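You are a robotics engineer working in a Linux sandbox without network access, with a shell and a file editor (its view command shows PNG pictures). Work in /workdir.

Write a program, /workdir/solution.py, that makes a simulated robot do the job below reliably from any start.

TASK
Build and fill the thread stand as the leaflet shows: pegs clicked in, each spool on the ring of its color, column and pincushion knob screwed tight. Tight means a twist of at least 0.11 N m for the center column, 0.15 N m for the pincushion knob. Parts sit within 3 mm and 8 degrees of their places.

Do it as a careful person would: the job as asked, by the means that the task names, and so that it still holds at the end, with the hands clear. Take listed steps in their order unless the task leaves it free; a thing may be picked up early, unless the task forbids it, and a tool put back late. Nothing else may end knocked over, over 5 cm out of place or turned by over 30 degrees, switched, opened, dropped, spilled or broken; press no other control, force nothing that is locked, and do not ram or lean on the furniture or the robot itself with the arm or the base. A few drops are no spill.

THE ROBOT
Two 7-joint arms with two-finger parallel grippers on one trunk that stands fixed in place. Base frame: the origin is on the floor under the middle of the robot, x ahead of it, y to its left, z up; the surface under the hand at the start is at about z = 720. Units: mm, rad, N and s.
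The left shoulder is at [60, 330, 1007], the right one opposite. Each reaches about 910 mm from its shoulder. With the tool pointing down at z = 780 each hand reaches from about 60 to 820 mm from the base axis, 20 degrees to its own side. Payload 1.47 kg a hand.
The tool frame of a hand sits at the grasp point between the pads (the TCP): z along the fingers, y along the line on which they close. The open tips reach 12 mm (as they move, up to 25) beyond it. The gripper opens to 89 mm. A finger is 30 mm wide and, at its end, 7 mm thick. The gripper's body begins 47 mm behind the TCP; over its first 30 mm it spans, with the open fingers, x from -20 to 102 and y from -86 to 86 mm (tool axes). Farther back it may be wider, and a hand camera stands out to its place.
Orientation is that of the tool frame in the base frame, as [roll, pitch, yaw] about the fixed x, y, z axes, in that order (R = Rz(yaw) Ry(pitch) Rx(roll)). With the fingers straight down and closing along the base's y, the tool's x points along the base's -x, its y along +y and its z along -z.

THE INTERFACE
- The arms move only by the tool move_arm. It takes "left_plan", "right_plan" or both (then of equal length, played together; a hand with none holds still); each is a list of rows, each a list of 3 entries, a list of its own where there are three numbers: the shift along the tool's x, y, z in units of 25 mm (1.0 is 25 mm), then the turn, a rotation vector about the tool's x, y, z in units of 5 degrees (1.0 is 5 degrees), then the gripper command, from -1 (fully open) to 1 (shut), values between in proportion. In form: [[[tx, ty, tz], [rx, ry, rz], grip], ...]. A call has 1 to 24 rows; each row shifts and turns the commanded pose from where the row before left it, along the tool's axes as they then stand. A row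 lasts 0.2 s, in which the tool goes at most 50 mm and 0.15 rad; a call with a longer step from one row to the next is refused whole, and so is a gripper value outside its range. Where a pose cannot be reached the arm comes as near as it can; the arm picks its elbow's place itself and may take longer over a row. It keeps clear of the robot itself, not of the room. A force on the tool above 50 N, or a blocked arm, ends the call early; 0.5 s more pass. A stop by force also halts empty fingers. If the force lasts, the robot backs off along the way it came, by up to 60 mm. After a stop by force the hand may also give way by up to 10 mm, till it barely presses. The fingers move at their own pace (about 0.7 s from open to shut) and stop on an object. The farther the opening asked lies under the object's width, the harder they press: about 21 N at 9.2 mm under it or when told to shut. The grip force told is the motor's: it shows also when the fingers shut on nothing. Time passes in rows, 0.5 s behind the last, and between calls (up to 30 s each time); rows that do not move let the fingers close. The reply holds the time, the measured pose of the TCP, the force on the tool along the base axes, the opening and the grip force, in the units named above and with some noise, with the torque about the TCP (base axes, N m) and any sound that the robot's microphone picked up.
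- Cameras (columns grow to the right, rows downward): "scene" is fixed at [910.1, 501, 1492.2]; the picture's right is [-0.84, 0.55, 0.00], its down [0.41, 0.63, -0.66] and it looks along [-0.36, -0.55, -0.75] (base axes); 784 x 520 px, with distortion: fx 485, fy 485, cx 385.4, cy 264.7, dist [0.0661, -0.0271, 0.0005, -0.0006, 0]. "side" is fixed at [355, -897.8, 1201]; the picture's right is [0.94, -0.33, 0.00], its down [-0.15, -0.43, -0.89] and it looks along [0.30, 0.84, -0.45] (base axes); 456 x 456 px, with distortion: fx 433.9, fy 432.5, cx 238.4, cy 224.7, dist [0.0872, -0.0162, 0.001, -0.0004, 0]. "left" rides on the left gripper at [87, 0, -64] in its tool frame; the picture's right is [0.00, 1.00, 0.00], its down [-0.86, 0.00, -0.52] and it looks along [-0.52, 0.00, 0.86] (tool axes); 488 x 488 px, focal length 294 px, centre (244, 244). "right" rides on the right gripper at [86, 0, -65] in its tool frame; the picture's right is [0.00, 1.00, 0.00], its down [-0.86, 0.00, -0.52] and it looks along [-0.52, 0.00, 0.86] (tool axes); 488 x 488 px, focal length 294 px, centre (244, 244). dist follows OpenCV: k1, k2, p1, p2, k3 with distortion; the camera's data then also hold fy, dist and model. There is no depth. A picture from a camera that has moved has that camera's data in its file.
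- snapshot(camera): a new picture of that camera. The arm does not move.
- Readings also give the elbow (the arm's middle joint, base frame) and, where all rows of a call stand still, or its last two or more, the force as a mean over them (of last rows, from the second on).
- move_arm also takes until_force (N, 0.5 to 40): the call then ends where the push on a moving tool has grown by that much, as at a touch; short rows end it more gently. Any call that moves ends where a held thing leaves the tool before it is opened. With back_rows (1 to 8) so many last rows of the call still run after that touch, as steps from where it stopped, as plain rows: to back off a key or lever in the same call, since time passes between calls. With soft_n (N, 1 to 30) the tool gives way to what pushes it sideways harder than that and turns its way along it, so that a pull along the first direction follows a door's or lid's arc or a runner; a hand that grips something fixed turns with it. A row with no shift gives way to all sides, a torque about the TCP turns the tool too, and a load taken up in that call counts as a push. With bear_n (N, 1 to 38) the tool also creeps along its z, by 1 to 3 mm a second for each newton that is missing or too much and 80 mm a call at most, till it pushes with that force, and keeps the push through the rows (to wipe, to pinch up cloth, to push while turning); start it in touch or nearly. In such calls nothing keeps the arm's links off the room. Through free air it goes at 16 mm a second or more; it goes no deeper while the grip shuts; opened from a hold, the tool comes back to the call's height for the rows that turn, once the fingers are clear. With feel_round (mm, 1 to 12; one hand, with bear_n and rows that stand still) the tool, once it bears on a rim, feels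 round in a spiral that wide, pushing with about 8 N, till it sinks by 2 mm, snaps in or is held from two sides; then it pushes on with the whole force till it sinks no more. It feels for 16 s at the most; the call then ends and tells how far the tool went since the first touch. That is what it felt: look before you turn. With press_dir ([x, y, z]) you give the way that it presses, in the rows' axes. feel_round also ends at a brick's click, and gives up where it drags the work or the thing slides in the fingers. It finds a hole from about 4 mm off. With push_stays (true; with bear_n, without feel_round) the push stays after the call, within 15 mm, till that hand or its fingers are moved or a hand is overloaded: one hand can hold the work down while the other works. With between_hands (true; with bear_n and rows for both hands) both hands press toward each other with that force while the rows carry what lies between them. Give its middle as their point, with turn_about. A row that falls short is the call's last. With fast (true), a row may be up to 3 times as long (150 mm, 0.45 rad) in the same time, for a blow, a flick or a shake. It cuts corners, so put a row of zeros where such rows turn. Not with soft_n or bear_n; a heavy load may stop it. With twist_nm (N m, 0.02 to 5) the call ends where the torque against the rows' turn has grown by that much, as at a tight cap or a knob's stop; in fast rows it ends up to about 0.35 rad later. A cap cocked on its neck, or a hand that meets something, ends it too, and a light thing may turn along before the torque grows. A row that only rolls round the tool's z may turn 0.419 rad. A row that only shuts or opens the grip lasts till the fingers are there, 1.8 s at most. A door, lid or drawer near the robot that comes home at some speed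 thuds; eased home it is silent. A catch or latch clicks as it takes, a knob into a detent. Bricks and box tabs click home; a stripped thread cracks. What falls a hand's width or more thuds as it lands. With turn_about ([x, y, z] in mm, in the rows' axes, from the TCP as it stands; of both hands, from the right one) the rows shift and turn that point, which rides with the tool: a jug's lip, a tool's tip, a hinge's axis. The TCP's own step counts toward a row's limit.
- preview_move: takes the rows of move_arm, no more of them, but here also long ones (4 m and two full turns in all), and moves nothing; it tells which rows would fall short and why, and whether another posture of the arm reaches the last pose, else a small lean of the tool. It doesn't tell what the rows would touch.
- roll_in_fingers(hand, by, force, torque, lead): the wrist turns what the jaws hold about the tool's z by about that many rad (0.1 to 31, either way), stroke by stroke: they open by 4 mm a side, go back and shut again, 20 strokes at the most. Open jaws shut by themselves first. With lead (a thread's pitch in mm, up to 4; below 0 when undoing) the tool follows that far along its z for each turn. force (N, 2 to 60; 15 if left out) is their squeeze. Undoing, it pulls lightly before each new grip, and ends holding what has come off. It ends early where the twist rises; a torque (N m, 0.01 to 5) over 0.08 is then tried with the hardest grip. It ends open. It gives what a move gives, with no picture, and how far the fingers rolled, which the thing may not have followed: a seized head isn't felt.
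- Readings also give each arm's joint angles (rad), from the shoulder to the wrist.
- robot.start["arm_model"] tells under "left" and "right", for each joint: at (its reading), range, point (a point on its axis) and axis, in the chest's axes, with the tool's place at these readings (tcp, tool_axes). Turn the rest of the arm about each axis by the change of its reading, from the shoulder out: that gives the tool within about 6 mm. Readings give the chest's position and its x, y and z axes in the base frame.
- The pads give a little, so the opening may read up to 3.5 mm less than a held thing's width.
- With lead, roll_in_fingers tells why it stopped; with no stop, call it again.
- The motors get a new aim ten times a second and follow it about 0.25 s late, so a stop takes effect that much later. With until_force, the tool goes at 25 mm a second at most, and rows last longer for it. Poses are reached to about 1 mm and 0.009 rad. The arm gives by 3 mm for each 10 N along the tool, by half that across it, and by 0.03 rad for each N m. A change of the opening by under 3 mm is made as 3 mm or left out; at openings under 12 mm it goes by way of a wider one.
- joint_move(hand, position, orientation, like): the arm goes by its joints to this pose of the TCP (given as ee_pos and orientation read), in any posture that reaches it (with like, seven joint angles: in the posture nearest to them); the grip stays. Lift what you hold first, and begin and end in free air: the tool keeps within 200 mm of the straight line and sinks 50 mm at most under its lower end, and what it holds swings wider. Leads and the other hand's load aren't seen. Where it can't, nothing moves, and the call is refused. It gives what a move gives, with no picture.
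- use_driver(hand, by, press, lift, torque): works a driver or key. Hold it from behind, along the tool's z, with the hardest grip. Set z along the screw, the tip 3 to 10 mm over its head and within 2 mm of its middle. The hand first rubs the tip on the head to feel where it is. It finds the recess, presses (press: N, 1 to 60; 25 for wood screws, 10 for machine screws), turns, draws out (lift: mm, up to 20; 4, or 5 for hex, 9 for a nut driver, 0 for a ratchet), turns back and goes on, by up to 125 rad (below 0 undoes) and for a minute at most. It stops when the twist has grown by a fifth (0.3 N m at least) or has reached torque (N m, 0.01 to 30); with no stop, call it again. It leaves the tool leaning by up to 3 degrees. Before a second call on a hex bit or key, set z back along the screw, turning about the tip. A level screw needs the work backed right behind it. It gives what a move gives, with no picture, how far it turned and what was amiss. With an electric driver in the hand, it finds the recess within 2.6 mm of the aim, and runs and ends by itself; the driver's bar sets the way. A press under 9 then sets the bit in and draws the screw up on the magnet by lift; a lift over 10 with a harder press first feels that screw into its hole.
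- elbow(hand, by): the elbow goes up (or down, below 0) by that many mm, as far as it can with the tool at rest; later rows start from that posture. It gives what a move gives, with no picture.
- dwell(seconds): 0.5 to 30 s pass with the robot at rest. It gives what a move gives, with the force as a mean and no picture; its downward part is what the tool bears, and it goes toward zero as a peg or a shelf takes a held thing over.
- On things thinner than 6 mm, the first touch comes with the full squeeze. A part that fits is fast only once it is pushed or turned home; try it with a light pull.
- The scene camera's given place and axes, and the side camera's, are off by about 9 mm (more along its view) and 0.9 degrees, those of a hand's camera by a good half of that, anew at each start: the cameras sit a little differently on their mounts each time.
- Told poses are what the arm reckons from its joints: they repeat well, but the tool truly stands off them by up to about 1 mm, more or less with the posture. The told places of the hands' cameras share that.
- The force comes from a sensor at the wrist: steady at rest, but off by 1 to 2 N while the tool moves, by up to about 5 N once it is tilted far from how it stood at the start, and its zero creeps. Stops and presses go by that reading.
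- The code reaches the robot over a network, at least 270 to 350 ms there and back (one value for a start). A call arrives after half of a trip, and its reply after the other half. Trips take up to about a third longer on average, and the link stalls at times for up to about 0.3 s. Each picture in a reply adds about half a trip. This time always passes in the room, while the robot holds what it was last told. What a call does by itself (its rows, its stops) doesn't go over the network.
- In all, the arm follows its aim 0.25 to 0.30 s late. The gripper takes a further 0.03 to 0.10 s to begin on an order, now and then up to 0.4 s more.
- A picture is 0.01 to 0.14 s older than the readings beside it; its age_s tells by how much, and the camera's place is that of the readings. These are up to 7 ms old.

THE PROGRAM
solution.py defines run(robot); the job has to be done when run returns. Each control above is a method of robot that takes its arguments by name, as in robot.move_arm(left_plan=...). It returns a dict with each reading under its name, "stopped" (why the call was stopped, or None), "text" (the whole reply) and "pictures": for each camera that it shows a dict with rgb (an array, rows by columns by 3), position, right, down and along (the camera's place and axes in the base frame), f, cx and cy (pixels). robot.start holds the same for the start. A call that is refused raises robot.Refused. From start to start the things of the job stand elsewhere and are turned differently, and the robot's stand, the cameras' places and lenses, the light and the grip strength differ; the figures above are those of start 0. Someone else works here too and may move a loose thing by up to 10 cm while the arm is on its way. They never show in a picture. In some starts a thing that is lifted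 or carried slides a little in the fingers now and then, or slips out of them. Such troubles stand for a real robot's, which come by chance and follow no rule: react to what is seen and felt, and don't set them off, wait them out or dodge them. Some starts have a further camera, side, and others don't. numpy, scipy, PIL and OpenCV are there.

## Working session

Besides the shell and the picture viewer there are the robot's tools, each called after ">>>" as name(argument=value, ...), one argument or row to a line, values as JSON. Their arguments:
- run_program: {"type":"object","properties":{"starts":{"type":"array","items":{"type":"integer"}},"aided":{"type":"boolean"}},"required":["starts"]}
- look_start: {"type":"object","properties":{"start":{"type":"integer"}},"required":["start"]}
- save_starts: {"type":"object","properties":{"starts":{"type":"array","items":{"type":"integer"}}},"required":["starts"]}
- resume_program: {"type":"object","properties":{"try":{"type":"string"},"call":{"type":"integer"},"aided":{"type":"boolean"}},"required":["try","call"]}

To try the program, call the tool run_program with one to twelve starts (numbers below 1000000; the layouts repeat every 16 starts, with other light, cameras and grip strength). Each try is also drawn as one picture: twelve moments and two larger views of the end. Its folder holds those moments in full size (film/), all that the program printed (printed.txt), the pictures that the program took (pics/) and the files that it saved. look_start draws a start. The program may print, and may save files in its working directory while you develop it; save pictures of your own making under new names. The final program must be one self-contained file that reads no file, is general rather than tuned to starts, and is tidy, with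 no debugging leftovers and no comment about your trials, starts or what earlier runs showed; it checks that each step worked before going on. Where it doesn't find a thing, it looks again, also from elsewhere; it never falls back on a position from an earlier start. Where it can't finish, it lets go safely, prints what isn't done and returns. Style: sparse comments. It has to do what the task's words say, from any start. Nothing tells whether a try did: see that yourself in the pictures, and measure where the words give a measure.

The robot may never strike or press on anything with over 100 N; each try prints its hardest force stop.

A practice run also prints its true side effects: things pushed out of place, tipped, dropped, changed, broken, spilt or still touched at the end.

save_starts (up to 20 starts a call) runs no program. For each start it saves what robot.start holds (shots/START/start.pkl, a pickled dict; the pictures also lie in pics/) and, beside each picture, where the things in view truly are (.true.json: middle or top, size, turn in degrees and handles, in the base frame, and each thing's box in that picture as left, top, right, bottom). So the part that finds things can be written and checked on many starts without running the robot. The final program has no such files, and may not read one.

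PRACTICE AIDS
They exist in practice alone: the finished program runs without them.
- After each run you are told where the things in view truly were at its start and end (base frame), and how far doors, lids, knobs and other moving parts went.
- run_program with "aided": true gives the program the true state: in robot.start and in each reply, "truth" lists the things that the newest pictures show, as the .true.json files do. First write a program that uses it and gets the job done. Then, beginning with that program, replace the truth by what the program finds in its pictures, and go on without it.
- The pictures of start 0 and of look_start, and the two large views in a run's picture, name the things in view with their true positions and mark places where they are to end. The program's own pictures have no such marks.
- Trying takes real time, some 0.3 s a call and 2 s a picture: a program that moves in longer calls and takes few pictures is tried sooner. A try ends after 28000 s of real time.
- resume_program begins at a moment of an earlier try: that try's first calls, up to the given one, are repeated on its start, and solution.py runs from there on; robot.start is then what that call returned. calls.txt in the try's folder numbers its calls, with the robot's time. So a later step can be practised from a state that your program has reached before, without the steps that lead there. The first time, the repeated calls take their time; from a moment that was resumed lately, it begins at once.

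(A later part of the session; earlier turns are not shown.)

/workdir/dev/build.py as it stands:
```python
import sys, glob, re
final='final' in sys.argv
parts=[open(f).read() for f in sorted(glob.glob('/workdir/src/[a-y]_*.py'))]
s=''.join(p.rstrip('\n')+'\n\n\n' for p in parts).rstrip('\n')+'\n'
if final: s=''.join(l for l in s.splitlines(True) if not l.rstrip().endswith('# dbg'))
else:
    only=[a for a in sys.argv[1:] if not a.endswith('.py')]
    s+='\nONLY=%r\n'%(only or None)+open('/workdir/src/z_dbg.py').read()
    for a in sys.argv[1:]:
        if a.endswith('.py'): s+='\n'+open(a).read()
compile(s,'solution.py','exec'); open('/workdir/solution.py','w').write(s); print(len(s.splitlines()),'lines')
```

```bash
cd /workdir; cat src/d_world.py src/e_arm.py
```

```text
# ---------------------------------------------------------------- the work place

TABLE_GUESS, MAT_THICKNESS = 720.0, 6.0
LEAFLET_SLOPE, LEAFLET_HEIGHT = np.radians(60), 260.0
AREA = np.array([[380.0, -660.0], [960.0, 660.0]])
FOUND = 0.3


def on_plane(view, pixel, z):
    ray = view.camera.R @ np.r_[(np.asarray(pixel) - view.centre) / view.f, 1]
    return view.camera.p + ray * (z - view.camera.p[2]) / min(ray[2], -0.05)


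def spot_rings(view, z):
    """The base's rough pose in one view, and the pixels of the rings that agree with it."""
    blobs = []
    for color in COLORS:
        mask = cv2.morphologyEx(np.uint8(view.labels == LABEL[color]), cv2.MORPH_OPEN, np.ones((3, 3)))
        _, _, stats, centres = cv2.connectedComponentsWithStats(mask)
        blobs += [(color, c, on_plane(view, c, z)) for c, s in zip(centres[1:], stats[1:]) if s[4] > 150]
    best = None, {}
    for (first, _, a), (second, _, b) in itertools.combinations(blobs, 2):
        seen, known = b - a, RINGS[second] - RINGS[first]
        if first == second or abs(np.linalg.norm(seen) / np.linalg.norm(known) - 1) > 0.1:
            continue
        pose = standing([0, 0, 0], np.arctan2(seen[1], seen[0]) - np.arctan2(known[1], known[0]))
        pose = pose.shifted((a + b) / 2 - pose((RINGS[first] + RINGS[second]) / 2))
        agree = {color: pixel for color, pixel, at in blobs if np.linalg.norm(pose(RINGS[color]) - at) < 7}
        around = view.label(pose([108 * heading(angle) for angle in range(19)]))
        if len(agree) > max(3, len(best[1])) and (around == LABEL["mat"]).sum() > 0.4 * (around != UNSEEN).sum():
            best = pose, agree
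    return best


def calibrate(views, z):
    """The camera's error on its mount and the base's pose, from views of the rings. None if too few show them."""
    sights = [(view, *spot_rings(view, z)) for view in views]
    sights = [sight for sight in sights if sight[2]]
    if len(sights) < 4:
        return None
    start = np.r_[np.zeros(6), sights[0][1].p, sights[0][1].yaw]
    slack = np.r_[[10] * 3, [0.02] * 3, 100, 100, 10, 1]

    def solve(guess, marks, scale):
        def errors(x):
            parts = [(x - start) / slack]
            for view, points, pixels, normals in marks:
                view.correct(x[:6])
                error = view.project(standing(x[6:9], x[9])(points)) - pixels
                parts.append(error.ravel() if normals is None else (error * normals).sum(1))
            return np.concatenate(parts)
        return least_squares(errors, guess, loss="cauchy", f_scale=scale, x_scale=slack).x

    x = solve(start, [(view, [RINGS[c] for c in rings], np.array(list(rings.values())), None)
                      for view, _, rings in sights], 3.0)
    spokes = np.array([heading(angle) for angle in np.linspace(0, 2 * np.pi, 40, endpoint=False)] * 6)
    points = np.repeat(list(RINGS.values()), 40, 0) + RING_RADIUS * spokes
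    inner = np.hypot(*points[:, :2].T) < 76
    points, tangents = points[inner], np.cross(UP, spokes[inner])
    for reach in (4, 3, 2):
        base, marks = standing(x[6:9], x[9]), []
        for view, _, _ in sights:
            view.correct(x[:6])
            normals = view.normals(base(points), tangents @ base.R.T)
            offsets, weights = view.edges(base(points), normals, reach)
            pixels = view.project(base(points)) + offsets[:, None] * normals
            marks.append((view, points, pixels, normals * weights[:, None]))
        x = solve(x, marks, 0.4)
    return x[:6], standing(x[6:9], x[9])


def floor_map(views, material, z, step):
    """Cells on a level, and the share of the views that show the material at each."""
    xs, ys = (np.arange(lo, hi, step) for lo, hi in AREA.T)
    cells = np.stack(np.broadcast_arrays(xs[:, None], ys, z), -1)
    labels = np.array([view.label(cells) for view in views])
    return cells, (labels == LABEL[material]).sum(0) / np.maximum((labels != UNSEEN).sum(0), 1)


def largest_patch(mask):
    count, patches, stats, _ = cv2.connectedComponentsWithStats(
        cv2.morphologyEx(np.uint8(mask), cv2.MORPH_OPEN, np.ones((3, 3))))
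    return patches == (1 + stats[1:, 4].argmax() if count > 1 else -1)


@dataclass(eq=False)
class Part:
    model: Model
    pose: Pose = None
    seat: object = None
    inspected: bool = False

    @property
    def name(self):
        return f"{self.model.color} spool" if self.model.color else self.model.kind

    @property
    def centre(self):
        return self.pose(self.model.middle)


class World:
    """What stands where."""

    def __init__(self, base, views):
        self.base = base
        self.mat_z = base.p[2]
        self.table_z = self.mat_z - MAT_THICKNESS
        cells, share = floor_map(views, "mat", self.mat_z, 2.0)
        centre, size, angle = cv2.minAreaRect(np.float32(cells[largest_patch(share > 0.5)][:, :2]))
        self.mat, self.mat_size = standing([*centre, self.mat_z], np.radians(angle)), np.array(size) + 2
        self.leaflet, self.leaflet_width = self.find_leaflet(views)
        self.leaflet_points = self.cover_leaflet()
        self.holders = []
        self.parts = []

    def find_leaflet(self, views):
        cells, share = floor_map(views, "grey", self.table_z, 2.0)
        patch = largest_patch((share > 0.5) & (cells[..., 0] > self.base.p[0] + BASE.radius))
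        columns = np.flatnonzero(patch.any(0))
        if len(columns) < 50:
            return None, 0
        x, y = cells[patch.argmax(0)[columns], columns, :2].T
        front = x < np.median(x) + 15
        for tolerance in (6, 4, 3, 3):
            line = np.polyfit(y[front], x[front], 1)
            front = np.abs(np.polyval(line, y) - x) < tolerance
        front = np.abs(np.polyval(line, y) - x) < 14
        middle = (y[front].min() + y[front].max()) / 2
        return standing([np.polyval(line, middle) - 1, middle, self.table_z], -np.arctan(line[0])), np.ptp(y[front])

    def cover_leaflet(self):
        if self.leaflet is None:
            return np.zeros((0, 3))
        half, points = self.leaflet_width / 2, []
        for z in np.arange(0, LEAFLET_HEIGHT, 6.0):
            x = z / np.tan(LEAFLET_SLOPE)
            points += [(x, y, z) for y in np.linspace(-half, half, 60)]
            points += [(back, y, z) for back in np.arange(x, 200, 12) for y in (-half, half)]
        return self.leaflet(points)

    def on_leaflet(self, points):
        if self.leaflet is None:
            return np.zeros(points.shape[:-1], bool)
        q = self.leaflet.local(points)
        return (q[..., 0] > 0) & (np.abs(q[..., 1]) < self.leaflet_width / 2)

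    def inside_mat(self, points):
        return (self.mat_size / 2 - np.abs(self.mat.local(points)[..., :2])).min(-1)

    def ground(self, points):
        """The height of whatever lies under the points: table, mat or base."""
        on_base = np.linalg.norm((points - self.base.p)[..., :2], axis=-1) < BASE.radius
        return self.table_z + MAT_THICKNESS * (self.inside_mat(points) > 0) + BASE_HEIGHT * on_base

    def things(self, *left_out):
        return ([(BASE, self.base)] + [(HOLDER, pose) for pose in self.holders]
                + [(part.model, part.pose) for part in self.parts if part.pose and part not in left_out])

    def holder_of(self, part):
        return next((pose for pose in self.holders if np.linalg.norm(pose.p - part.pose.p) < 6), None)

    def level_under(self, model, pose):
        """The ground's height under the part, or None where it straddles an edge."""
        points = pose(model.hull)
        heights = self.ground(points[:, None] + np.array([[2, 2, 0], [-2, -2, 0], [2, -2, 0], [-2, 2, 0]]))
        return heights.max() if np.ptp(heights) < 1 else None

    def settle(self, model, pose, views, others=(), radius=5.0):
        """Measures a loose part, knowing that on even ground it must stand or lie level."""
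        pose, score = track(model, pose, views, [8, 8, 4, 0.2, 0.2, 0.3], others, radius)
        level = self.level_under(model, pose)
        rest = min(rest_tilts(model), key=lambda tilt: abs(tilt - pose.tilt))
        if level is not None and abs(rest - pose.tilt) < 0.35:
            sideways = unit(np.cross(UP, pose.axis))
            flat = pose.turned(sideways * (rest - pose.tilt), pose(model.middle))
            flat = flat.shifted(UP * (level - flat(model.hull)[:, 2].min()))
            flat, flat_score = track(model, flat, views, [8, 8, 0.7, 0.006, 0.006, 0.3], others, 3.0)
            if flat_score > 0.8 * score:
                return flat, flat_score
        return pose, score

    def search(self, model, views, others, count=1, near=None, radius=130):
        """Up to count places where the views show such a part, best first."""
        plain = Model("tier", model.solids[0], step=model.step) if model is TIER else model
        spacing = 48 if model is TIER else 24
        hints = []
        for spot in self.likely_spots(model, views, spacing):
            if near is not None and np.linalg.norm((spot - near)[:2]) > radius + spacing:
                continue
            shifts = grid(0.72 * spacing, 2.4)
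            shifts[:, 2] = self.ground(spot + shifts)
            shifts = shifts[~self.on_leaflet(spot + shifts)]
            close = closest_views(views, spot + UP * self.mat_z)
            for pose in rest_poses(model) if len(shifts) else ():
                pose = pose.shifted(spot + UP * shifts[0, 2])
                scores = match(plain, pose, close, shifts - UP * shifts[0, 2])
                hints.append((scores.max(), pose.shifted(shifts[scores.argmax()] - UP * shifts[0, 2])))
        found, tried, others = [], [], list(others)
        for score, pose in sorted(hints, key=lambda hint: -hint[0]):
            centre = pose(model.middle)
            alike = [between(pose.axis, old.axis) for old in tried if np.linalg.norm(old(model.middle) - centre) < 14]
            if len(tried) > 4 + 4 * count or score < 0.1:
                break
            if len(alike) > 2 or min(alike, default=1) < 0.4 or any(overlap(model, pose, *other) for other in others):
                continue
            tried.append(pose)
            close = closest_views(views, centre)
            if model is TIER:
                pose, _ = self.settle(plain, pose, close, others)
                pose = max((pose @ standing([0, 0, 0], yaw) for yaw in np.radians(np.arange(0, 90, 3))),
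                           key=lambda turned: match(model, turned, close)[0])
            found.append(self.settle(model, pose, close, others, 3.0))
        chosen = []
        for pose, score in sorted(found, key=lambda hit: -hit[1]):
            if score > FOUND and len(chosen) < count and not any(overlap(model, pose, *other) for other in others):
                chosen.append((pose, score))
                others.append((model, pose))
        return chosen

    def likely_spots(self, model, views, spacing):
        material = model.color or {"column": "walnut", "knob": "pink", "bobbin": "grey"}.get(model.kind, "wood")
        height = 45 if model is RACKED_PEG else {"knob": 22, "spool": 15}.get(model.kind, 4)
        cells, share = floor_map(views, material, self.mat_z + height, 3.0)
        if model.kind == "peg":
            share = share * (self.inside_mat(cells) > 0)
        share = cv2.blur(share * ~self.on_leaflet(cells), (2, 2) if model.kind == "peg" else (3, 3))
        size = spacing // 3
        best = cv2.dilate(share, np.ones((size, size)), anchor=(size // 2, size // 2))[::size, ::size]
        spots = cells[::size, ::size] * [1, 1, 0]
        if model in (RACKED_PEG, TIER):
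            best[np.linalg.norm((spots - self.base.p)[..., :2], axis=-1) < BASE.radius - 20] = 0
        return spots[best > 0.4]


def closest_views(views, point, count=4):
    showing = [view for view in views if (view.label(point + grid(10, 10)) != UNSEEN).any()]
    return sorted(showing, key=lambda view: np.linalg.norm(view.camera.p - point))[:count]


def rest_tilts(model):
    return {RACKED_PEG: [0], TIER: [0], KNOB: [0, 1.12], COLUMN: [0, 1.585]}.get(model, [0, np.pi / 2, np.pi])


def rest_poses(model):
    """The ways in which a part can stand or lie, with its middle over the origin."""
    turns = {COLUMN: range(0, 360, 12), KNOB: range(0, 360, 30), PEG: range(0, 180, 6)}.get(model, range(0, 180, 15))
    poses = []
    for tilt in rest_tilts(model)[:2]:
        for turn in np.radians(turns) if tilt else [0]:
            pose = Pose(np.zeros(3), rot(heading(turn) * tilt))
            poses.append(pose.shifted(-pose(model.middle) * [1, 1, 0] - UP * pose(model.hull)[:, 2].min()))
    return poses


def overlap(model, pose, other, other_pose):
    distance = np.linalg.norm(pose(model.middle) - other_pose(other.middle))
    if other is HOLDER or distance > model.size + other.size:
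        return False
    if model is other and distance < 1.5 * min(model.radius, model.height / 2):
        return True
    return any(b.solids[0].contains(q.local(p(a.solids[0].core())), 0).mean() > 0.2
               for a, p, b, q in ((model, pose, other, other_pose), (other, other_pose, model, pose)))
# ---------------------------------------------------------------- the arms

FULL_OPEN = 89.0
DOWN = np.diag([-1.0, 1.0, -1.0])
LENS = np.array([87.0, 0.0, -64.0])
WRIST_BACK, WRIST_OFFSET, MAX_STRETCH, FULL_STRETCH = 247.0, 76.0, 639.0, 646.0
ROW_SHIFT, ROW_TURN, MAX_ROWS = 47.0, 0.14, 24


class Trouble(Exception):
    """A step didn't work out."""


def tool_pose(coords):
    """Coords are the TCP's place, its yaw, and its lean about the base's x and y."""
    return Pose(np.array(coords[:3], float), rot([*coords[4:], 0]) @ rot(UP * coords[3]) @ DOWN)


def row(start, end, opening):
    turn = Rotation.from_matrix(start.R.T @ end.R).as_rotvec(degrees=True)
    return [(start.local(end.p) / 25).tolist(), (turn / 5).tolist(), float(np.clip(1 - 2 * opening / FULL_OPEN, -1, 1))]


class Arm:
    def __init__(self, robot, name):
        self.robot, self.name, self.side = robot, name, 1 if name == "left" else -1
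        self.shoulder = np.array(robot.start["chest position"]) + [60, 330 * self.side, 0]
        self.opening = FULL_OPEN
        self.mount, self.white = np.zeros(6), None
        self.held = self.hold = None
        self.read(robot.start)

    def read(self, reply, trust=0.0):
        """Takes in the readings. Trust is the weight of the reckoned aim against the measured pose."""
        self.reply = reply
        self.pose = Pose(np.array(reply[f"{self.name}_ee_pos"], float),
                         Rotation.from_euler("xyz", reply[f"{self.name}_orientation"]).as_matrix())
        self.width = reply[f"{self.name}_gripper_width"]
        self.force = np.array(reply[f"{self.name}_ft_force"])
        self.torque = np.array(reply[f"{self.name}_wrist_torque"])
        if trust:
            miss = Rotation.from_matrix(self.aim.R @ self.pose.R.T).as_rotvec()
            self.aim = Pose(self.pose.p + np.clip(trust * (self.aim.p - self.pose.p), -0.7, 0.7),
                            rot(trust * miss) @ self.pose.R)
        else:
            self.aim = self.pose
        log_reply(self, reply)  # dbg

    def wrist(self, pose):
        return pose.p - WRIST_BACK * pose.axis - self.shoulder

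    def bearing(self, pose):
        x, y, _ = self.wrist(pose)
        return np.arctan2(y, x)

    def winding(self, pose):
        """How far the last joint is turned from its end stop, at which the camera faces the shoulder."""
        x = rot(swing(pose.axis, -UP)) @ pose.R[:, 0]
        return (self.side * (np.arctan2(-x[1], -x[0]) - self.bearing(pose)) + 0.1) % (2 * np.pi) - 0.1

    def coords(self, pose):
        return np.r_[pose.p, self.bearing(pose) + self.side * self.winding(pose), swing(-UP, pose.axis)[:2]]

    def stretch(self, pose):
        wrist = self.wrist(pose)
        along = wrist @ pose.axis
        return np.hypot(along, np.linalg.norm(wrist - along * pose.axis) - WRIST_OFFSET)

    def reaches(self, pose, limit=MAX_STRETCH):
        margin = 0.25 + 0.5 * between(pose.axis, -UP)
        return (self.stretch(pose) < limit and np.linalg.norm(self.wrist(pose)[:2]) > 270
                and margin < self.winding(pose) < 5.9 - margin)

    def drawn_in(self, pose):
        while self.stretch(pose) > MAX_STRETCH - 2:
            pose = pose.shifted(-3 * heading(self.bearing(pose)))
        return pose

    def facing(self, point, winding, pitch=0.0):
        """The tool pointing down at a place, with its camera tipped up by the pitch."""
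        x, y, _ = np.array(point, float) - self.shoulder
        pose = tool_pose([*point, np.arctan2(y, x) + self.side * winding, 0, 0])
        return pose @ Pose(np.zeros(3), rot([0, pitch, 0]))

    def steps(self, start, waypoints, shift=ROW_SHIFT, turn=ROW_TURN):
        poses = [start]
        for goal in waypoints:
            a, b = self.coords(poses[-1]), self.coords(goal)
            count = max(np.linalg.norm((b - a)[:3]) / shift, (np.linalg.norm((b - a)[3:]) + 1e-6) / turn)
            poses += [tool_pose(c) for c in np.linspace(a, b, int(np.ceil(count)) + 1)[1:]]
        return poses

    def move(self, *waypoints, opening=None, shift=ROW_SHIFT, rest=0, **options):
        """Goes through the waypoints; False if a touch or a limit ended that early."""
        self.opening = self.opening if opening is None else opening
        poses = self.steps(self.aim, waypoints, shift)
        poses += poses[-1:] * rest
        for i in range(0, len(poses) - 1, MAX_ROWS):
            piece = poses[i:i + MAX_ROWS + 1]
            plan = [row(a, b, self.opening) for a, b in zip(piece, piece[1:])]
            reply = self.robot.move_arm(**{f"{self.name}_plan": plan}, **options)
            arrived = not reply["stopped"] and "out of reach" not in reply["text"]
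            self.aim = piece[-1]
            self.read(reply, 0.7 * (arrived and "bear_n" not in options))
            if not arrived:
                return False
        return True

    def go(self, *waypoints, **options):
        if not self.move(*waypoints, **options):
            raise Trouble(f"the {self.name} arm didn't get there ({self.reply['stopped'] or 'out of reach'})")

    def grip(self, opening):
        self.move(opening=opening, rest=1)

    def fine(self, goal, point=np.zeros(3)):
        """Brings a point that rides with the tool right over its place in the goal pose."""
        for _ in range(3):
            miss = goal(point) - self.pose(point)
            if np.linalg.norm(miss[:2]) < 0.4:
                break
            self.go(self.aim.shifted(0.8 * miss), rest=1)

    def press(self, force, **options):
        self.move(rest=options.pop("rest", 3), bear_n=force, press_dir=(-UP @ self.aim.R).tolist(), **options)

    def could(self, *waypoints):
        poses = self.steps(self.aim, waypoints, 2000, 1.5)[:MAX_ROWS + 1]
        plan = [row(a, b, self.opening) for a, b in zip(poses, poses[1:])]
        try:
            text = self.robot.preview_move(**{f"{self.name}_plan": plan})["text"]
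        except self.robot.Refused:
            return True
        log("preview", text)  # dbg
        return "short" not in text or "no row" in text

    def snapshot(self):
        return self.robot.snapshot(camera=self.name)["pictures"][self.name], self.pose, self.width

    def look(self):
        view = View(*self.snapshot(), self.mount, self.white)
        log_view(self, view)  # dbg
        return view
```

```bash
cd /workdir; cat src/f_plan.py; cat src/z_dbg.py
```

```text
# ---------------------------------------------------------------- grasps and paths

@dataclass
class Zone:
    """A stretch of a part's axis that the pads can hold, and where along it and how deep they best do so."""
    low: float
    high: float
    width: float
    height: float
    depth: float


ZONES = {
    "column": [Zone(27, 66, 24, 52, 12), Zone(68, 93, 4.8, 84, 8)],
    "peg": [Zone(20, 66, 7, 54, 9)],
    "spool": [Zone(0, 44, 30, 32, 12)],
    "tier": [Zone(DISC, HUB_TOP, 23.4, 12, 4.2)],
    "bobbin": [Zone(0, 11.5, 20.6, 6, 4.2)],
    "knob": [Zone(17, 27, 42.6, 22, 10)],
}
SPINS = np.radians(np.arange(0, 360, 10))


@dataclass
class Grasp:
    zone: Zone
    pitch: float
    depth: float

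    def tool(self, spin):
        """The tool's pose in the part's frame."""
        R = rot(UP * spin) @ DOWN @ rot([0, self.pitch, 0])
        # A short part is held near the pads' lower corner, where they reach farthest down its side.
        aside = np.clip(-35 * self.pitch, -7, 7) if self.zone.high - self.zone.low < 15 and abs(self.pitch) < 0.7 else 0
        return Pose(UP * self.zone.height - R @ [aside, 0, tip_reach(self.zone.width) - self.depth], R)

    def contact(self):
        """The length of the part's axis that lies between the pads."""
        x, _, z = self.tool(0).local(np.arange(self.zone.low, self.zone.high, 0.5)[:, None] * UP).T
        return 0.5 * ((np.abs(x) < 14) & (z < tip_reach(self.zone.width) - 2)).sum()


@dataclass
class Plan:
    arm: Arm
    grasp: Grasp
    start: Pose
    pick: Pose
    opening: float
    goal: Pose
    place: Pose


class Room:
    """Tells how much space the gripper has."""

    def __init__(self, world, *left_out):
        self.world = world
        self.points = np.vstack([pose(model.cloud) for model, pose in world.things(*left_out)] + [world.leaflet_points])

    def around(self, point, radius=330):
        nearby = copy.copy(self)
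        nearby.points = self.points[np.linalg.norm(self.points - point, axis=1) < radius]
        return nearby

    def gaps(self, pose, opening, margin=1.0, points=None):
        boxes = np.vstack([finger_boxes(opening)[:4] + np.outer([-1, 1], [margin, margin, 0]),
                           BODY_BOXES + np.array([[-4], [4]])])
        q = pose.local(self.points if points is None else points)
        q[:, 1] = np.abs(q[:, 1])
        q = q[((q > boxes[:, 0].min(0) - 25) & (q < boxes[:, 1].max(0) + 25)).all(1)][:, None]
        outside = np.maximum(np.maximum(boxes[:, 0] - q, q - boxes[:, 1]), 0)
        return np.r_[np.sqrt((outside ** 2).sum(-1).min(1, initial=625)), 25]

    def headroom(self, pose, opening):
        fingers, body = pose(corners(finger_boxes(opening))), pose(corners(BODY_BOXES))
        return min((fingers[..., 2] - self.world.ground(fingers)).min(), body[..., 2].min() - self.world.mat_z - 8)

    def clearance(self, pose, opening, held=None, hold=None):
        gap = min(self.gaps(pose, opening).min(), self.headroom(pose, opening))
        if held:
            x, y, z = (pose @ hold).local(self.points).T
            beside, beyond = np.hypot(x, y) - held.radius, np.maximum(-z, z - held.height)
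            gap = min(gap, np.hypot(np.maximum(beside, 0), np.maximum(beyond, 0)).min(initial=25),
                      (pose @ hold)(held.cloud)[:, 2].min() - self.world.mat_z)
        return gap

    def crowding(self, pose, opening, shut, ways, own):
        """A cost that grows as things come close to the gripper at and on its ways to the pose; inf at a clash."""
        if min(self.headroom(pose, opening), self.headroom(pose, shut)) < 0.9:
            return np.inf
        cost = 0
        for shift in [np.zeros(3)] + [way * distance for way in ways for distance in (12, 26, 45)]:
            gaps = self.gaps(pose.shifted(shift), opening)
            if gaps.min() < 1 or self.gaps(pose.shifted(shift), opening, 0, own).min() < 0.9:
                return np.inf
            cost = max(cost, np.exp(-gaps.min() / 6) + 0.2 * np.log1p(np.exp(-gaps / 4).sum()))
        return cost


def release_opening(zone):
    return max(zone.width + 7, 13)


def best_pick(arm, room, model, start, grasp, spins=SPINS):
    """The cost, tool pose and opening of the best way to take a part with this grasp."""
    best, own = (np.inf, None, None), start(model.cloud)
    for spin in spins:
        pose = start @ grasp.tool(spin)
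        if pose.axis[2] > -0.45 or not (arm.reaches(pose) and arm.reaches(pose.shifted(20 * UP))):
            continue
        for spare in (14, 9, 6):
            opening = max(grasp.zone.width + spare, 12.5)
            cost = room.crowding(pose, opening, grasp.zone.width, [-pose.axis, UP], own)
            cost += 2 / spare + 0.04 * abs(arm.winding(pose) - 2) + 2 * abs(pose.R[2, 1]) * (start.tilt > 0.5)
            if cost < best[0]:
                best = cost, pose, opening
    return best


def best_place(arm, room, model, goal, grasp, spins, winding, lift):
    best, own = (np.inf, None), goal(model.cloud)
    limit = FULL_STRETCH if model in (COLUMN, KNOB) else MAX_STRETCH
    for spin in spins:
        pose = goal @ grasp.tool(spin)
        if abs(pose.R[2, 1]) < 0.1 and pose.axis[2] < -0.1 and arm.reaches(pose.shifted(lift * UP), limit):
            cost = room.crowding(pose, release_opening(grasp.zone), grasp.zone.width, [UP], own)
            cost += 0.05 * abs(arm.winding(pose) - winding) + max(arm.stretch(pose) - 600, 0) / 200
            if cost < best[0]:
                best = cost, pose
    return best


def either_way_up(part):
    """The poses that the part can be taken to have, as some have two like ends."""
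    if part.model.kind in ("spool", "peg", "bobbin"):
        poses = [part.pose, part.pose @ Pose(UP * part.model.height, DOWN)]
        return [pose for pose in poses if pose.tilt < 2]
    return [part.pose]


def plans(arms, world, part, goals, pitches, least_contact, lift=25.0, keyed=False):
    """Ways to carry the part to one of the goals with one grasp, the likeliest first."""
    model, room = part.model, Room(world, part)
    near_start, near_goals = room.around(part.centre), [room.around(goal.p) for goal in goals]
    for group in pitches:
        options = []
        for arm, zone, pitch, start in itertools.product(arms, ZONES[model.kind], group, either_way_up(part)):
            for depth in np.arange(zone.depth, -5, -max(zone.depth / 8, 0.8)):
                grasp = Grasp(zone, np.radians(pitch), depth)
                if grasp.contact() < min(least_contact, (zone.high - zone.low) * least_contact / 25):
                    break
                pick_cost, pick, opening = best_pick(arm, near_start, model, start, grasp)
                if pick is None:
                    continue
                spin = (start.inverse() @ pick @ grasp.tool(0).inverse()).yaw
                spins = spin + np.arange(4) * np.pi / 2 if keyed else SPINS
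                places = [(*best_place(arm, near, model, goal, grasp, spins, arm.winding(pick), lift), goal)
                          for goal, near in zip(goals, near_goals)]
                cost, place, goal = min(places, default=(0, None, None),
                                        key=lambda option: option[0] + np.linalg.norm(option[2].p - start.p) / 2000)
                if place is not None:
                    cost += pick_cost + 4 / grasp.contact() + 0.7 * (zone is not ZONES[model.kind][0])
                    cost += max(arm.stretch(pick) - 560, 0) / 300
                    options.append((cost, Plan(arm, grasp, start, pick, opening, goal, place)))
                    break
        yield from (plan for _, plan in sorted(options, key=lambda option: option[0]))


def free_spots(world, part, arms, seat):
    """Roomy places on the mat from where a hand can take the part to its seat."""
    def distances(arm, points):
        return np.linalg.norm((points - arm.shoulder)[..., :2], axis=-1)

    points = Room(world, part).points[::3, :2]
    spots = world.mat(grid(460, 20))
    finishers = [arm for arm in arms if distances(arm, seat) < max(690, min(distances(a, seat) for a in arms) + 1)]
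    spots = spots[(world.inside_mat(spots) > part.model.radius + 8)
                  & np.any([distances(arm, spots) < 680 for arm in finishers], 0)]
    space = np.linalg.norm(spots[:, None, :2] - points, axis=-1).min(1) - part.model.radius
    nearest = min(arms, key=lambda arm: distances(arm, part.centre))
    merit = np.minimum(space, 70) - np.abs(spots[:, 1] - seat[1]) / 12 - np.maximum(distances(nearest, spots) - 660, 0)
    chosen = []
    for i in np.argsort(-merit):
        if space[i] > 4 and len(chosen) < 4 and all(np.linalg.norm(spots[i] - spot) > 55 for spot in chosen):
            chosen.append(spots[i])
    return chosen


def route(arm, room, start, goal, opening, held=None, hold=None):
    """Waypoints from the start to the goal that keep clear of things and within reach."""
    ends = [min(room.clearance(pose, opening, held, hold) - 0.5, 14) for pose in (start, goal)]

    def at(pose, z, back):
        return arm.drawn_in(Pose(np.r_[min(pose.p[0], max(pose.p[0] - back, 520)), pose.p[1], z], pose.R))

    def shortfall(waypoints):
        worst = 0
        for pose in arm.steps(start, waypoints, 18, 0.15)[1:]:
            wanted = min(14, *(gap + 0.15 * np.linalg.norm(pose.p - end.p) for gap, end in zip(ends, (start, goal))))
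            worst = max(worst, wanted - room.clearance(pose, opening, held, hold), arm.stretch(pose) - FULL_STRETCH - 1)
            if worst > 15:
                break
        return worst

    top, tried = max(start.p[2], goal.p[2]), []
    options = [[goal]] + [[at(start, top + rise, back), at(goal, top + rise, back), goal]
                          for back in (0, 60, 130) for rise in (0, 30, 65, 110, 160) if top + rise < 1030]
    options += [[at(start, start.p[2] + 30, 0), at(start, z, 130), at(goal, z, 130), at(goal, goal.p[2] + 30, 0), goal]
                for z in (top + 50, 960)]
    for waypoints in options:
        tried.append((shortfall(waypoints), waypoints))
        if tried[-1][0] <= 0:
            break
    return min(tried, key=lambda option: option[0])


import time as _time, pickle as _pickle, traceback as _tb
_T0=_time.time(); _S={'n':0,'clock':0,'calls':0}
np.set_printoptions(suppress=True,linewidth=250)
def log(*a):
    with open('log.txt','a') as f: print('[%4d %5.0f]'%(_time.time()-_T0,_S['clock']),*a,file=f)
def log_error():
    log(_tb.format_exc()); print(_tb.format_exc()[-300:])
def log_reply(arm,r):
    _S['clock']=r['clock']; h=arm.name
    extra=[l for l in r['text'].split('\n') if not l.startswith(('clock','left_','right_','chest','left joints','right joints'))]
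    log('    .',h[0],arm.pose.p.round(1),arm.coords(arm.pose)[3:].round(2),'F',arm.force,'T',arm.torque,'w',arm.width,r[h+'_grip_force'],'q',np.round(r[h+'_joint angles'],1),*(['|',' | '.join(extra)] if extra else []))
def log_view(arm,v):
    _S['n']+=1
    d=dict(jpg=cv2.imencode('.png',v.rgb)[1],f=v.f,cx=v.centre[0],cy=v.centre[1],position=v.told.p,right=v.told.R[:,0],down=v.told.R[:,1],along=v.told.R[:,2],tool=(v.tool.p,v.tool.R),width=v.width,mount=arm.mount,white=arm.white,hand=arm.name)
    if _S.get('job') and _S['job'].world:
        w=_S['job'].world; d['world']=dict(base=(w.base.p,w.base.R),parts=[(p.name,p.pose and (p.pose.p,p.pose.R),p.seat and p.seat.name,p is arm.held) for p in w.parts],hold=arm.hold and (arm.hold.p,arm.hold.R),holders=[(p.p,p.R) for p in w.holders],mat=(w.mat.p,w.mat.R,w.mat_size),leaflet=w.leaflet and (w.leaflet.p,w.leaflet.R,w.leaflet_width))
    _pickle.dump(d,open('v%03d.pkl'%_S['n'],'wb')); log('  view',_S['n'],arm.name)
_init=Job.__init__
def _init2(self,robot): _S['job']=self; _init(self,robot)
Job.__init__=_init2
def dev_skip(seat): return ONLY is not None and not any(k in seat.name for k in ONLY)
```

```bash
cd /workdir; cat src/g_job.py; cat dev/t4.py dev/lib.py
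```

```text
# ---------------------------------------------------------------- the job

EASY_POSTURE = [0.3, 0.0, -0.2, 2.0, 0.0, 1.1]
SMALL_PITCHES = [[0], [-5, 5], [-10, 10], [-15, 15], [-21, 21]]
WIDE_PITCHES = [[-28, 28, -36, 36], [-45, 45, 55, 62, 70, 78]]
LYING_PITCHES = [[-90, 90], [-75, 75], [-60, 60], [-45, 45]]
TWIST = {"column": 0.2, "knob": 0.24}


class Replan(Exception):
    """Things aren't as the plan had them."""


@dataclass(eq=False)
class Seat:
    """Where a part belongs: a pose on a carrier, which it reaches by sliding down over some depth."""
    name: str
    model: Model
    carrier: object
    offset: Pose
    depth: float
    part: Part = None


class Job:
    def __init__(self, robot):
        self.robot = robot
        self.arms = [Arm(robot, "right"), Arm(robot, "left")]
        self.world, self.views, self.seats = None, [], []

    # ---- moving about

    def park(self, arm):
        home = arm.facing([400, 430 * arm.side, 980], 1.5)
        if np.linalg.norm(arm.pose.p - home.p) > 30:
            self.travel(arm, home) if self.world else arm.go(home)

    def travel(self, arm, goal, opening=None, rest=0):
        for other in self.arms:
            if other is not arm:
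                self.park(other)
        room, held = Room(self.world, arm.held), arm.held and arm.held.model
        _, waypoints = route(arm, room, arm.aim, goal, max(arm.width, opening or 0), held, arm.hold)
        log("route", round(_, 1), len(waypoints), arm.coords(goal).round(2))  # dbg
        arm.go(*waypoints, opening=opening, rest=rest)

    def take_up_posture(self, arm, pose):
        angles = Rotation.from_matrix(pose.R).as_euler("xyz")
        try:
            arm.read(self.robot.joint_move(hand=arm.name, position=pose.p.tolist(), orientation=angles.tolist(),
                                           like=EASY_POSTURE + [arm.winding(pose) - 3.0]))
        except self.robot.Refused as refusal:
            log("joint_move refused", refusal)  # dbg
            arm.go(pose)

    # ---- looking

    def survey_poses(self, arm, turn=0):
        spots = [(470, 430), (660, 400), (660, 110), (470, 110)]
        if turn % 2:
            return [arm.drawn_in(arm.facing([x + 30, y * arm.side - 60 * arm.side, 950], 1.7)) for x, y in spots]
        return [arm.facing([x, y * arm.side, 985], 0.35, -0.15 * (x > 600)) for x, y in spots]

    def get_bearings(self):
        for arm in self.arms:
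            self.take_up_posture(arm, self.survey_poses(arm)[0])
        for arm in self.arms:
            for turn in range(3):
                shots = []
                for pose in self.survey_poses(arm, turn):
                    arm.go(pose, opening=FULL_OPEN, rest=1)
                    shots.append(arm.snapshot())
                arm.white = mat_shade([picture["rgb"] for picture, _, _ in shots])
                views = [View(*shot, arm.mount, arm.white) for shot in shots if arm.white is not None]
                for view in views: log_view(arm, view)  # dbg
                result = self.calibrate(arm, views)
                if result:
                    break
            else:
                raise Trouble("the base isn't to be seen")
            arm.mount, base = result
            log("mount", arm.mount.round(3), base.p.round(2), base.yaw)  # dbg
            for view in views:
                view.correct(arm.mount)
            self.views += views
            self.park(arm)
        self.world = World(base, self.views)
        racked = [pose for pose, _ in self.world.search(RACKED_PEG, self.views, self.world.things(), 6)]
        self.world.holders = racked
        self.world.parts = [Part(PEG, pose) for pose in racked] + [Part(PEG) for _ in range(6 - len(racked))]
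        self.world.parts += [Part(model) for model in [*SPOOLS.values(), KNOB, COLUMN, TIER] + [BOBBIN] * 4]
        self.find_missing(self.views)

    def calibrate(self, arm, views):
        z = TABLE_GUESS + MAT_THICKNESS + BASE_HEIGHT
        base, rings = max((spot_rings(view, z) for view in views), key=lambda sight: len(sight[1]), default=(0, {}))
        if not rings:
            return None
        views = list(views)
        for distance, winding, pitch in [(190, 0.35, -0.3), (230, 1.0, 0), (190, 1.7, 0), (200, 2.4, 0.1),
                                         (190, 3.1, 0.35)]:
            pose = arm.facing(base.p, winding, pitch)
            pose = pose.shifted(BASE_HEIGHT * UP - pose.R @ (LENS + distance * np.array([-0.52, 0, 0.86])))
            arm.go(arm.drawn_in(pose.shifted(UP * max(base.p[2] + 115 - pose.p[2], 0))), rest=1)
            views.append(arm.look())
        return calibrate(views, z)

    def find_missing(self, views, near=None):
        for model in dict.fromkeys(part.model for part in self.world.parts if part.pose is None):
            missing = [part for part in self.world.parts if part.pose is None and part.model is model]
            found = self.world.search(model, views, self.world.things(), len(missing), near)
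            for part, (pose, score) in zip(missing, found):
                part.pose, part.inspected = pose, False
                log("found", part.name, pose(model.middle).round(1), round(np.degrees(pose.tilt)), round(score, 2))  # dbg

    def survey(self, turn):
        self.views = []
        for arm in self.arms:
            for pose in self.survey_poses(arm, turn):
                self.travel(arm, pose, FULL_OPEN, rest=1)
                self.views.append(arm.look())
        self.find_missing(self.views)

    def look_at(self, arm, point, like, earlier=(), opening=None, distance=125):
        """A view of the point with the tool turned much like the given pose, from a side not seen from yet."""
        room, held = Room(self.world, arm.held).around(point, 450), arm.held and arm.held.model
        width = max(arm.width if opening is None else opening, 0)
        sights = [unit(view.camera.p - point) for view in earlier]
        others = [thing for thing in self.world.things(arm.held) if np.linalg.norm(thing[1].local(point)[:2]) > 5]
        options = []
        for turn, pitch, x, back in itertools.product((0, 0.6, -0.6, 1.3, -1.3, 2.2, -2.2), (0, 0.25, -0.25, 0.5, -0.5),
                                                      (75, 45, 15), (0, 35, 80)):
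            R = rot(UP * turn) @ like.R @ rot([0, pitch, 0])
            pose = Pose(point - R @ [x, 0, LENS[2] + distance + back], R)
            sight = unit(pose(LENS) - point)
            cost = 0.5 * abs(turn) + 1.5 * abs(pitch) + back / 100 + 1.5 * between(sight, UP) * (not sights)
            cost += sum(5 * max(0.55 - between(sight, other), 0) for other in sights)
            if R[2, 2] < -0.6 and sight[2] > 0.6 and arm.reaches(pose) and (x > 40 or not held):
                options.append((cost, pose))
        for _, pose in sorted(options, key=lambda option: option[0]):
            if room.clearance(pose, width, held, arm.hold) > 9 and not any(
                    model.hides(at.local(point[None]), at.local(pose(LENS)))[0] for model, at in others):
                self.travel(arm, pose, opening, rest=1)
                return arm.look()
        raise Trouble("no place to look from")

    def measure(self, part, views):
        """Updates a loose part from close views, the newest last. False if it isn't near where it was."""
        model, others = part.model, self.world.things(part)
        if model is PEG and self.world.holder_of(part):
            pose, score = track(RACKED_PEG, part.pose, views, [5, 5, 0.7, 0.006, 0.006, 0.1],
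                                [thing for thing in others if thing[1] is not self.world.holder_of(part)])
        else:
            pose, score = self.world.settle(model, part.pose, views, others)
            if model is KNOB or score < 0.45:
                pose, score = max([(pose, score)] + self.world.search(model, views, others, 1, part.centre, 5),
                                  key=lambda hit: hit[1])
        newest = match(model, pose, views[-1:], others=others)[0]
        log("measure", part.name, pose(model.middle).round(2), "moved", (pose(model.middle) - part.centre).round(2), "tilt", round(np.degrees(pose.tilt), 1), round(score, 2), round(newest, 2))  # dbg
        if min(score, newest) < 0.25:
            return False
        part.pose, part.inspected = pose, True
        return True

    def refind(self, part, view):
        near, part.pose = part.centre, None
        self.find_missing([view], near)
        raise Replan

    # ---- picking up

    def choose(self, part, seat):
        """The way to the seat, or else to a free spot where the part is easier to take."""
        model = part.model
        goal = self.seat_pose(seat)
        upright = min(pose.tilt for pose in either_way_up(part)) < (0.05 if part.inspected else 0.12)
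        spots = free_spots(self.world, part, self.arms, goal.p)
        stands = [standing(spot) for spot in spots]
        direct = SMALL_PITCHES[:1] if model in (COLUMN, KNOB) else SMALL_PITCHES[:4 if model.height < 30 else 5]
        stages = []
        if upright:
            stages += [(plans(self.arms, self.world, part, [goal], direct, 12, seat.depth + 5, model is TIER), True)]
        stages += [(plans(self.arms, self.world, part, stands, SMALL_PITCHES + WIDE_PITCHES, 10), False)]
        if part.pose.tilt > 0.5:
            lying = rest_poses(model)[1:]
            rests = [pose.shifted(spot) for spot in spots[:2] for pose in lying[::max(len(lying) // 6, 1)]]
            stages += [(plans(self.arms, self.world, part, rests, LYING_PITCHES, 7), False)]
        for options, final in stages:
            for plan in options:
                log("plan", part.name, plan.arm.name, "final" * final, "pitch", round(np.degrees(plan.grasp.pitch)), "w", plan.grasp.zone.width, "depth", round(plan.grasp.depth, 1), "open", plan.opening, plan.arm.coords(plan.pick).round(2), plan.arm.coords(plan.place).round(2))  # dbg
                if plan.arm.could(plan.pick.shifted(60 * UP), plan.pick, plan.place.shifted(30 * UP), plan.place):
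                    return plan, final
        raise Trouble(f"no way to take the {part.name}")

    def pick(self, part, plan, final):
        arm, zone, model = plan.arm, plan.grasp.zone, part.model
        part.pose = plan.start
        point = part.pose(UP * zone.height)
        like = plan.pick if plan.pick.axis[2] < -0.8 else plan.pick.turned(0.5 * swing(plan.pick.axis, -UP), point)
        views = [self.look_at(arm, point, like, opening=max(plan.opening, 60))]
        if not self.measure(part, views):
            self.refind(part, views[-1])
        self.update(part, plan)
        top = (part.pose(model.hull) @ -plan.pick.axis).max() + plan.pick(UP * tip_reach(zone.width)) @ plan.pick.axis
        self.travel(arm, plan.pick.shifted(-plan.pick.axis * min(top + 12, 45)), rest=1)
        views.append(arm.look())
        if not self.measure(part, views):
            self.refind(part, views[-1])
        self.update(part, plan)
        if final and part.pose.tilt > 0.05:
            raise Replan
        arm.go(plan.pick.shifted(-plan.pick.axis * min(top + 6, 40)), opening=plan.opening, rest=2)
        if not arm.move(plan.pick, until_force=7):
            log("early touch", arm.pose.local(plan.pick.p).round(1))  # dbg
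            if np.linalg.norm(arm.pose.p - plan.pick.p) > 2.5:
                arm.go(arm.pose.shifted(-35 * arm.pose.axis))
                raise Replan
            arm.go(arm.pose.shifted(-1.5 * arm.pose.axis))
        else:
            arm.fine(plan.pick)
        arm.grip(0)
        hold = arm.pose.inverse() @ part.pose
        gripped = hold(UP * zone.height)
        arm.held = part
        arm.hold = hold.turned(swing(hold.axis, unit(hold.axis * [1, 0, 1])), gripped).shifted([0, -gripped[1], 0])
        log("gripped", arm.width, gripped.round(2), hold.axis.round(3))  # dbg
        if not self.holding(arm, zone):
            self.let_go(arm, plan.opening, -arm.pose.axis * 40)
            raise Replan
        arm.move(arm.aim.shifted(UP * 24), shift=12)
        if not self.holding(arm, zone):
            self.let_go(arm, plan.opening, UP * 25)
            raise Replan

    def update(self, part, plan):
        """Fits the plan to where the part has turned out to be."""
        if between(part.pose.axis, plan.start.axis) > 0.07 or np.linalg.norm(part.centre - plan.start(part.model.middle)) > 12:
            raise Replan
        spin = (part.pose.inverse() @ plan.pick @ plan.grasp.tool(0).inverse()).yaw
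        if part.model is TIER:
            spin = (plan.start.inverse() @ plan.pick @ plan.grasp.tool(0).inverse()).yaw
        plan.start, plan.pick = part.pose, part.pose @ plan.grasp.tool(spin)
        lacking = 0.9 - Room(self.world, part).headroom(plan.pick, plan.grasp.zone.width)
        plan.pick = plan.pick.shifted(-plan.pick.axis * max(lacking, 0))

    @staticmethod
    def holding(arm, zone):
        return zone.width - min(4.5, 0.6 * zone.width) < arm.width < zone.width + 3

    def let_go(self, arm, opening, way):
        arm.grip(opening)
        arm.held = arm.hold = None
        arm.move(arm.aim.shifted(way), shift=20)

    def check_hold(self, arm, zone, view):
        part = arm.held
        if not self.holding(arm, zone):
            arm.held = arm.hold = part.pose = None
            raise Replan
        expected = view.tool @ arm.hold
        pose = refine(part.model, expected, [view], [3, 0.5, 3, 0.02, 0.08, 0.02], axes=view.tool.R)
        seen = view.tool.inverse() @ pose
        log("in hand", part.name, "foot", (seen.p - arm.hold.p).round(2), "axis", (seen.axis - arm.hold.axis).round(3), match(part.model, expected, [view]).round(2), match(part.model, pose, [view]).round(2))  # dbg

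    # ---- setting down

    def set_down(self, part, plan):
        arm, zone = plan.arm, plan.grasp.zone
        place = self.placing(arm, plan.goal, plan.place)
        self.travel(arm, place.shifted(25 * UP), rest=1)
        self.check_hold(arm, zone, arm.look())
        arm.go(place.shifted(7 * UP))
        arm.move(place.shifted(-5 * UP), until_force=2.5, shift=3)
        log("set down", (arm.pose.p - place.p).round(1))  # dbg
        part.pose = plan.goal
        self.let_go(arm, release_opening(zone) + 4, UP * 40)

    @staticmethod
    def placing(arm, goal, place, keyed=False):
        """The tool pose near the planned one that puts the held part at the goal."""
        held = place @ arm.hold
        place = place.turned(swing(held.axis, goal.axis), held.p)
        if keyed:
            place = place.turned(UP * wrap(goal.yaw - held.yaw, np.pi / 2), held.p)
        return place.shifted(goal.p - held.p)

    def seat_pose(self, seat):
        return (seat.carrier.part.pose if seat.carrier else self.world.base) @ seat.offset

    def measure_carrier(self, arm, seat, views):
        carrier = seat.carrier and seat.carrier.part
        model, pose = (carrier.model, carrier.pose) if carrier else (BASE, self.world.base)
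        others = [thing for thing in self.world.things(arm.held) if thing[1] is not pose]
        if arm.held:
            others.append((arm.held.model, arm.pose @ arm.hold))
        pose, score = track(model, pose, views, [4, 4, 0.7, 0.005, 0.005, 0.1], others, 4.0)
        log("carrier", model.kind, pose.p.round(2), round(np.degrees(pose.tilt), 2), round(np.degrees(pose.yaw), 1), round(score, 2))  # dbg
        if score < 0.2:
            raise Trouble(f"the {model.kind} isn't where it was")
        if carrier:
            carrier.pose = pose
        else:
            self.world.base = pose

    def fit(self, part, seat, plan):
        arm, zone, model = plan.arm, plan.grasp.zone, part.model
        mouth = UP * seat.depth
        views = [self.look_at(arm, self.seat_pose(seat)(mouth), plan.place)]
        self.check_hold(arm, zone, views[0])
        self.measure_carrier(arm, seat, views)
        goal = self.seat_pose(seat)
        goal = standing(goal(mouth) - mouth, goal.yaw)
        place = self.placing(arm, goal, plan.place, model is TIER)
        self.travel(arm, place.shifted(mouth + 8 * UP), rest=1)
        self.check_hold(arm, zone, arm.look())
        arm.go(place.shifted(mouth + 3 * UP), rest=1)
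        arm.fine(place.shifted(mouth + 3 * UP), arm.hold.p)

        def missing():
            log("at", (arm.pose(arm.hold.p) - goal.p).round(2), arm.force)  # dbg
            return arm.pose(arm.hold.p)[2] - goal.p[2]

        missing()
        arm.move(arm.aim.shifted(-UP * (missing() + 2)), until_force=4, shift=4)
        if missing() > seat.depth - 2.5:
            arm.press(9, feel_round=3)
            missing()
        if model in (COLUMN, KNOB):
            arm.look()
            for _ in range(4):
                arm.read(self.robot.roll_in_fingers(hand=arm.name, by=31, force=15, torque=TWIST[model.kind], lead=1.0))
                missing()
                if "no stop" not in arm.reply["text"] and missing() < 1:
                    break
            arm.opening = arm.width
        elif model is PEG:
            arm.press(14)
            missing()
        elif missing() > 1.5:
            arm.press(7)
            missing()
        part.pose = goal
        self.let_go(arm, release_opening(zone), UP * (model.height - zone.height + plan.grasp.depth + 10))
        if model is PEG:
            tips = np.array([0, 0, tip_reach(0)])
            over = arm.aim.shifted(goal(UP * (model.height + 9)) - arm.aim(tips))
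            arm.go(over, opening=0, rest=4)
            arm.fine(over, tips)
            arm.move(arm.aim.shifted(-14 * UP), until_force=4, shift=3)
            log("tips", (arm.pose(tips) - goal.p).round(2))  # dbg
            arm.press(32, rest=8)
            log("tips", (arm.pose(tips) - goal.p).round(2), arm.force)  # dbg
            arm.go(arm.pose.shifted(15 * UP))
        view = self.look_at(arm, goal(UP * model.height), arm.aim, opening=60)
        others = self.world.things(part)
        pose, score = track(model, goal, [view, self.look_at(arm, goal(UP * model.height), arm.aim, [view])], [3, 3, 4, 0.05, 0.05, 0.2], others)
        log("placed", seat.name, (pose.p - goal.p).round(2), round(np.degrees(pose.tilt), 1), round(np.degrees(pose.yaw - goal.yaw), 1), round(score, 2))  # dbg
        part.pose, part.seat, seat.part = pose, seat, part

    # ---- the steps

    def lay_out(self):
        column = Seat("center column", COLUMN, None, standing(UP * BASE_HEIGHT), STUD_TOP - BASE_HEIGHT)
        pegs = {color: Seat(f"peg at {color}", PEG, None, standing(at - UP * PEG_DEPTH), PEG_DEPTH)
                for color, at in RINGS.items()}
        spools = [Seat(f"{color} spool", SPOOLS[color], pegs[color], standing(UP * PEG_DEPTH), PEG.height - PEG_DEPTH)
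                  for color in COLORS]
        tier = Seat("bobbin tier", TIER, column, standing(UP * COLUMN_SHOULDER, np.radians(15)),
                    COLUMN.height - COLUMN_SHOULDER)
        bobbins = [Seat(f"bobbin {i + 1}", BOBBIN, tier, standing(at), PIN_TOP - DISC) for i, at in enumerate(PINS)]
        knob = Seat("pincushion knob", KNOB, tier, standing(UP * HUB_TOP), COLUMN.height - COLUMN_SHOULDER - HUB_TOP)
        self.seats = [column, *pegs.values(), *spools, tier, *bobbins, knob]

    def part_for(self, seat):
        loose = [part for part in self.world.parts if part.model is seat.model and part.seat is None]
        for turn in range(1, 4):
            known = [part for part in loose if part.pose]
            if known:
                goal = self.seat_pose(seat).p
                return min(known, key=lambda part: abs(part.centre[1] - goal[1])
                           + 1000 * ((part.centre[1] - self.world.base.p[1]) * (goal[1] - self.world.base.p[1]) < 0))
            self.survey(turn)
        raise Trouble("the part isn't to be found")

    def fill(self, seat):
        for _ in range(8):
            part = self.part_for(seat)
            try:
                plan, final = self.choose(part, seat)
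                self.pick(part, plan, final)
                if final:
                    self.fit(part, seat, plan)
                    return
                self.set_down(part, plan)
            except Replan:
                log("replan")  # dbg
        raise Trouble("too many tries")

    def work(self):
        self.get_bearings()
        self.lay_out()
        for seat in self.seats:
            log("=====", seat.name)  # dbg
            if dev_skip(seat): continue  # dbg
            self.fill(seat)


def run(robot):
    job = Job(robot)
    try:
        job.work()
    except Exception:  # dbg
        log_error()  # dbg
    for arm in job.arms:
        job.park(arm)
import sys; sys.path.insert(0,'dev')
from t2 import *
for f in sorted(glob.glob('/workdir/src/[e-g]_*.py')): exec(compile(open(f).read(),f,'exec'))
def log(*a): print('   ',*a)
log_reply=lambda *a:None
Arm.could=lambda *a:True
class R: start=pickle.load(open('shots/0/start.pkl','rb'))
for s in sys.argv[1:]:
    run=f'runs/005_start{s}'; j=Job(R)
    fn=f'tmp/w{s}.pkl'; w,V,B=survey(run); j.world=w
    w.holders=[p for p,_ in w.search(RACKED_PEG,V,w.things(),6)]
    w.parts=[Part(PEG,p) for p in w.holders]+[Part(m) for m in [*SPOOLS.values(),KNOB,COLUMN,TIER]+[BOBBIN]*4]
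    _l=log; log=lambda *a:None
    if os.path.exists(fn):
        for p,q in zip(w.parts,pickle.load(open(fn,'rb'))): p.pose=Pose(*q)
    j.find_missing(V); pickle.dump([(p.pose.p,p.pose.R) for p in w.parts],open(fn,'wb')); j.lay_out(); print('START',s,[(p.p-w.base.p).round().tolist() for p in w.holders])
    for seat in j.seats:
        out=''
        for k in range(4):
            t=time.time(); part=j.part_for(seat)
            try: plan,final=j.choose(part,seat)
            except Trouble as e: out+=str(e); break
            a=plan.arm; out+=' | %s p%d w%d d%.0f o%d tilt%d/%d %.0fs'%(a.name[0],round(np.degrees(plan.grasp.pitch)),plan.grasp.zone.width,plan.grasp.depth,plan.opening,np.degrees(between(plan.pick.axis,-UP)),np.degrees(between(plan.place.axis,-UP)),time.time()-t)
            if not final: out+=' from %s to %s'%(part.centre.round(),plan.goal.p.round())
            part.pose=plan.goal
            if final: break
        part.pose=j.seat_pose(seat); part.seat=seat; seat.part=part
        if 'from' in out or 'no way' in out or ' p0 ' not in out: print(' ',seat.name,out)
import sys, pickle, glob, os, time
import numpy as np
for f in sorted(glob.glob('/workdir/src/[a-d]_*.py')): exec(compile(open(f).read(),f,'exec'))
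np.set_printoptions(suppress=True,linewidth=200)
D=pickle.load(open('/workdir/tmp/cals2.pkl','rb')); WHITE={}
def load(f,cal=True):
    p=pickle.load(open(f,'rb')); h=p['hand']; run=os.path.dirname(f); r=p['reading']
    if (run,h) not in WHITE: WHITE[run,h]=mat_shade([pickle.load(open(f'{run}/survey_{h}{k}.pkl','rb'))['rgb'] for k in (0,3)])
    v=View(p,Pose(np.array(r[h+'_ee_pos']),Rotation.from_euler('xyz',r[h+'_orientation']).as_matrix()),r[h+'_gripper_width'],D[run,h][:6] if cal else np.zeros(6),WHITE[run,h]); v.truth=p.get('truth'); v.name=f; v.hand=h; return v
PAL=np.array([(70,90,20),(140,190,230),(20,50,110),(200,200,200),(0,0,0),(200,150,255),(0,255,255),(0,128,255),(0,0,255),(160,0,128),(255,80,0),(0,255,0),(90,0,60)],np.uint8)
def draw(m,pose,v,size=290,text='',others=()):
    c=pose(m.middle); u=v.project(c); s=max(m.size*1.15,20)*294/np.linalg.norm(v.camera.p-c); k=size/2/s
    im=cv2.warpAffine(v.rgb[...,::-1].copy(),np.array([[k,0,size/2-u[0]*k],[0,k,size/2-u[1]*k]]),(size,size),flags=cv2.INTER_CUBIC)
    for p in (v.project(v.outline(m,pose,others)[0])-u)*k+size/2: cv2.circle(im,tuple(np.round(p).astype(int)),1,(0,255,0) if m.color!='green' else (255,0,255),-1)
    cv2.putText(im,text,(3,12),0,.4,(0,255,255),1)
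    return im
def sheet(ims,out,cols=6):
    ims=list(ims)
    while len(ims)%cols: ims.append(ims[0]*0)
    cv2.imwrite(out,np.vstack([np.hstack(ims[i:i+cols]) for i in range(0,len(ims),cols)]))
```

```bash
cd /workdir; python3 dev/build.py
```

```text
1492 lines
```

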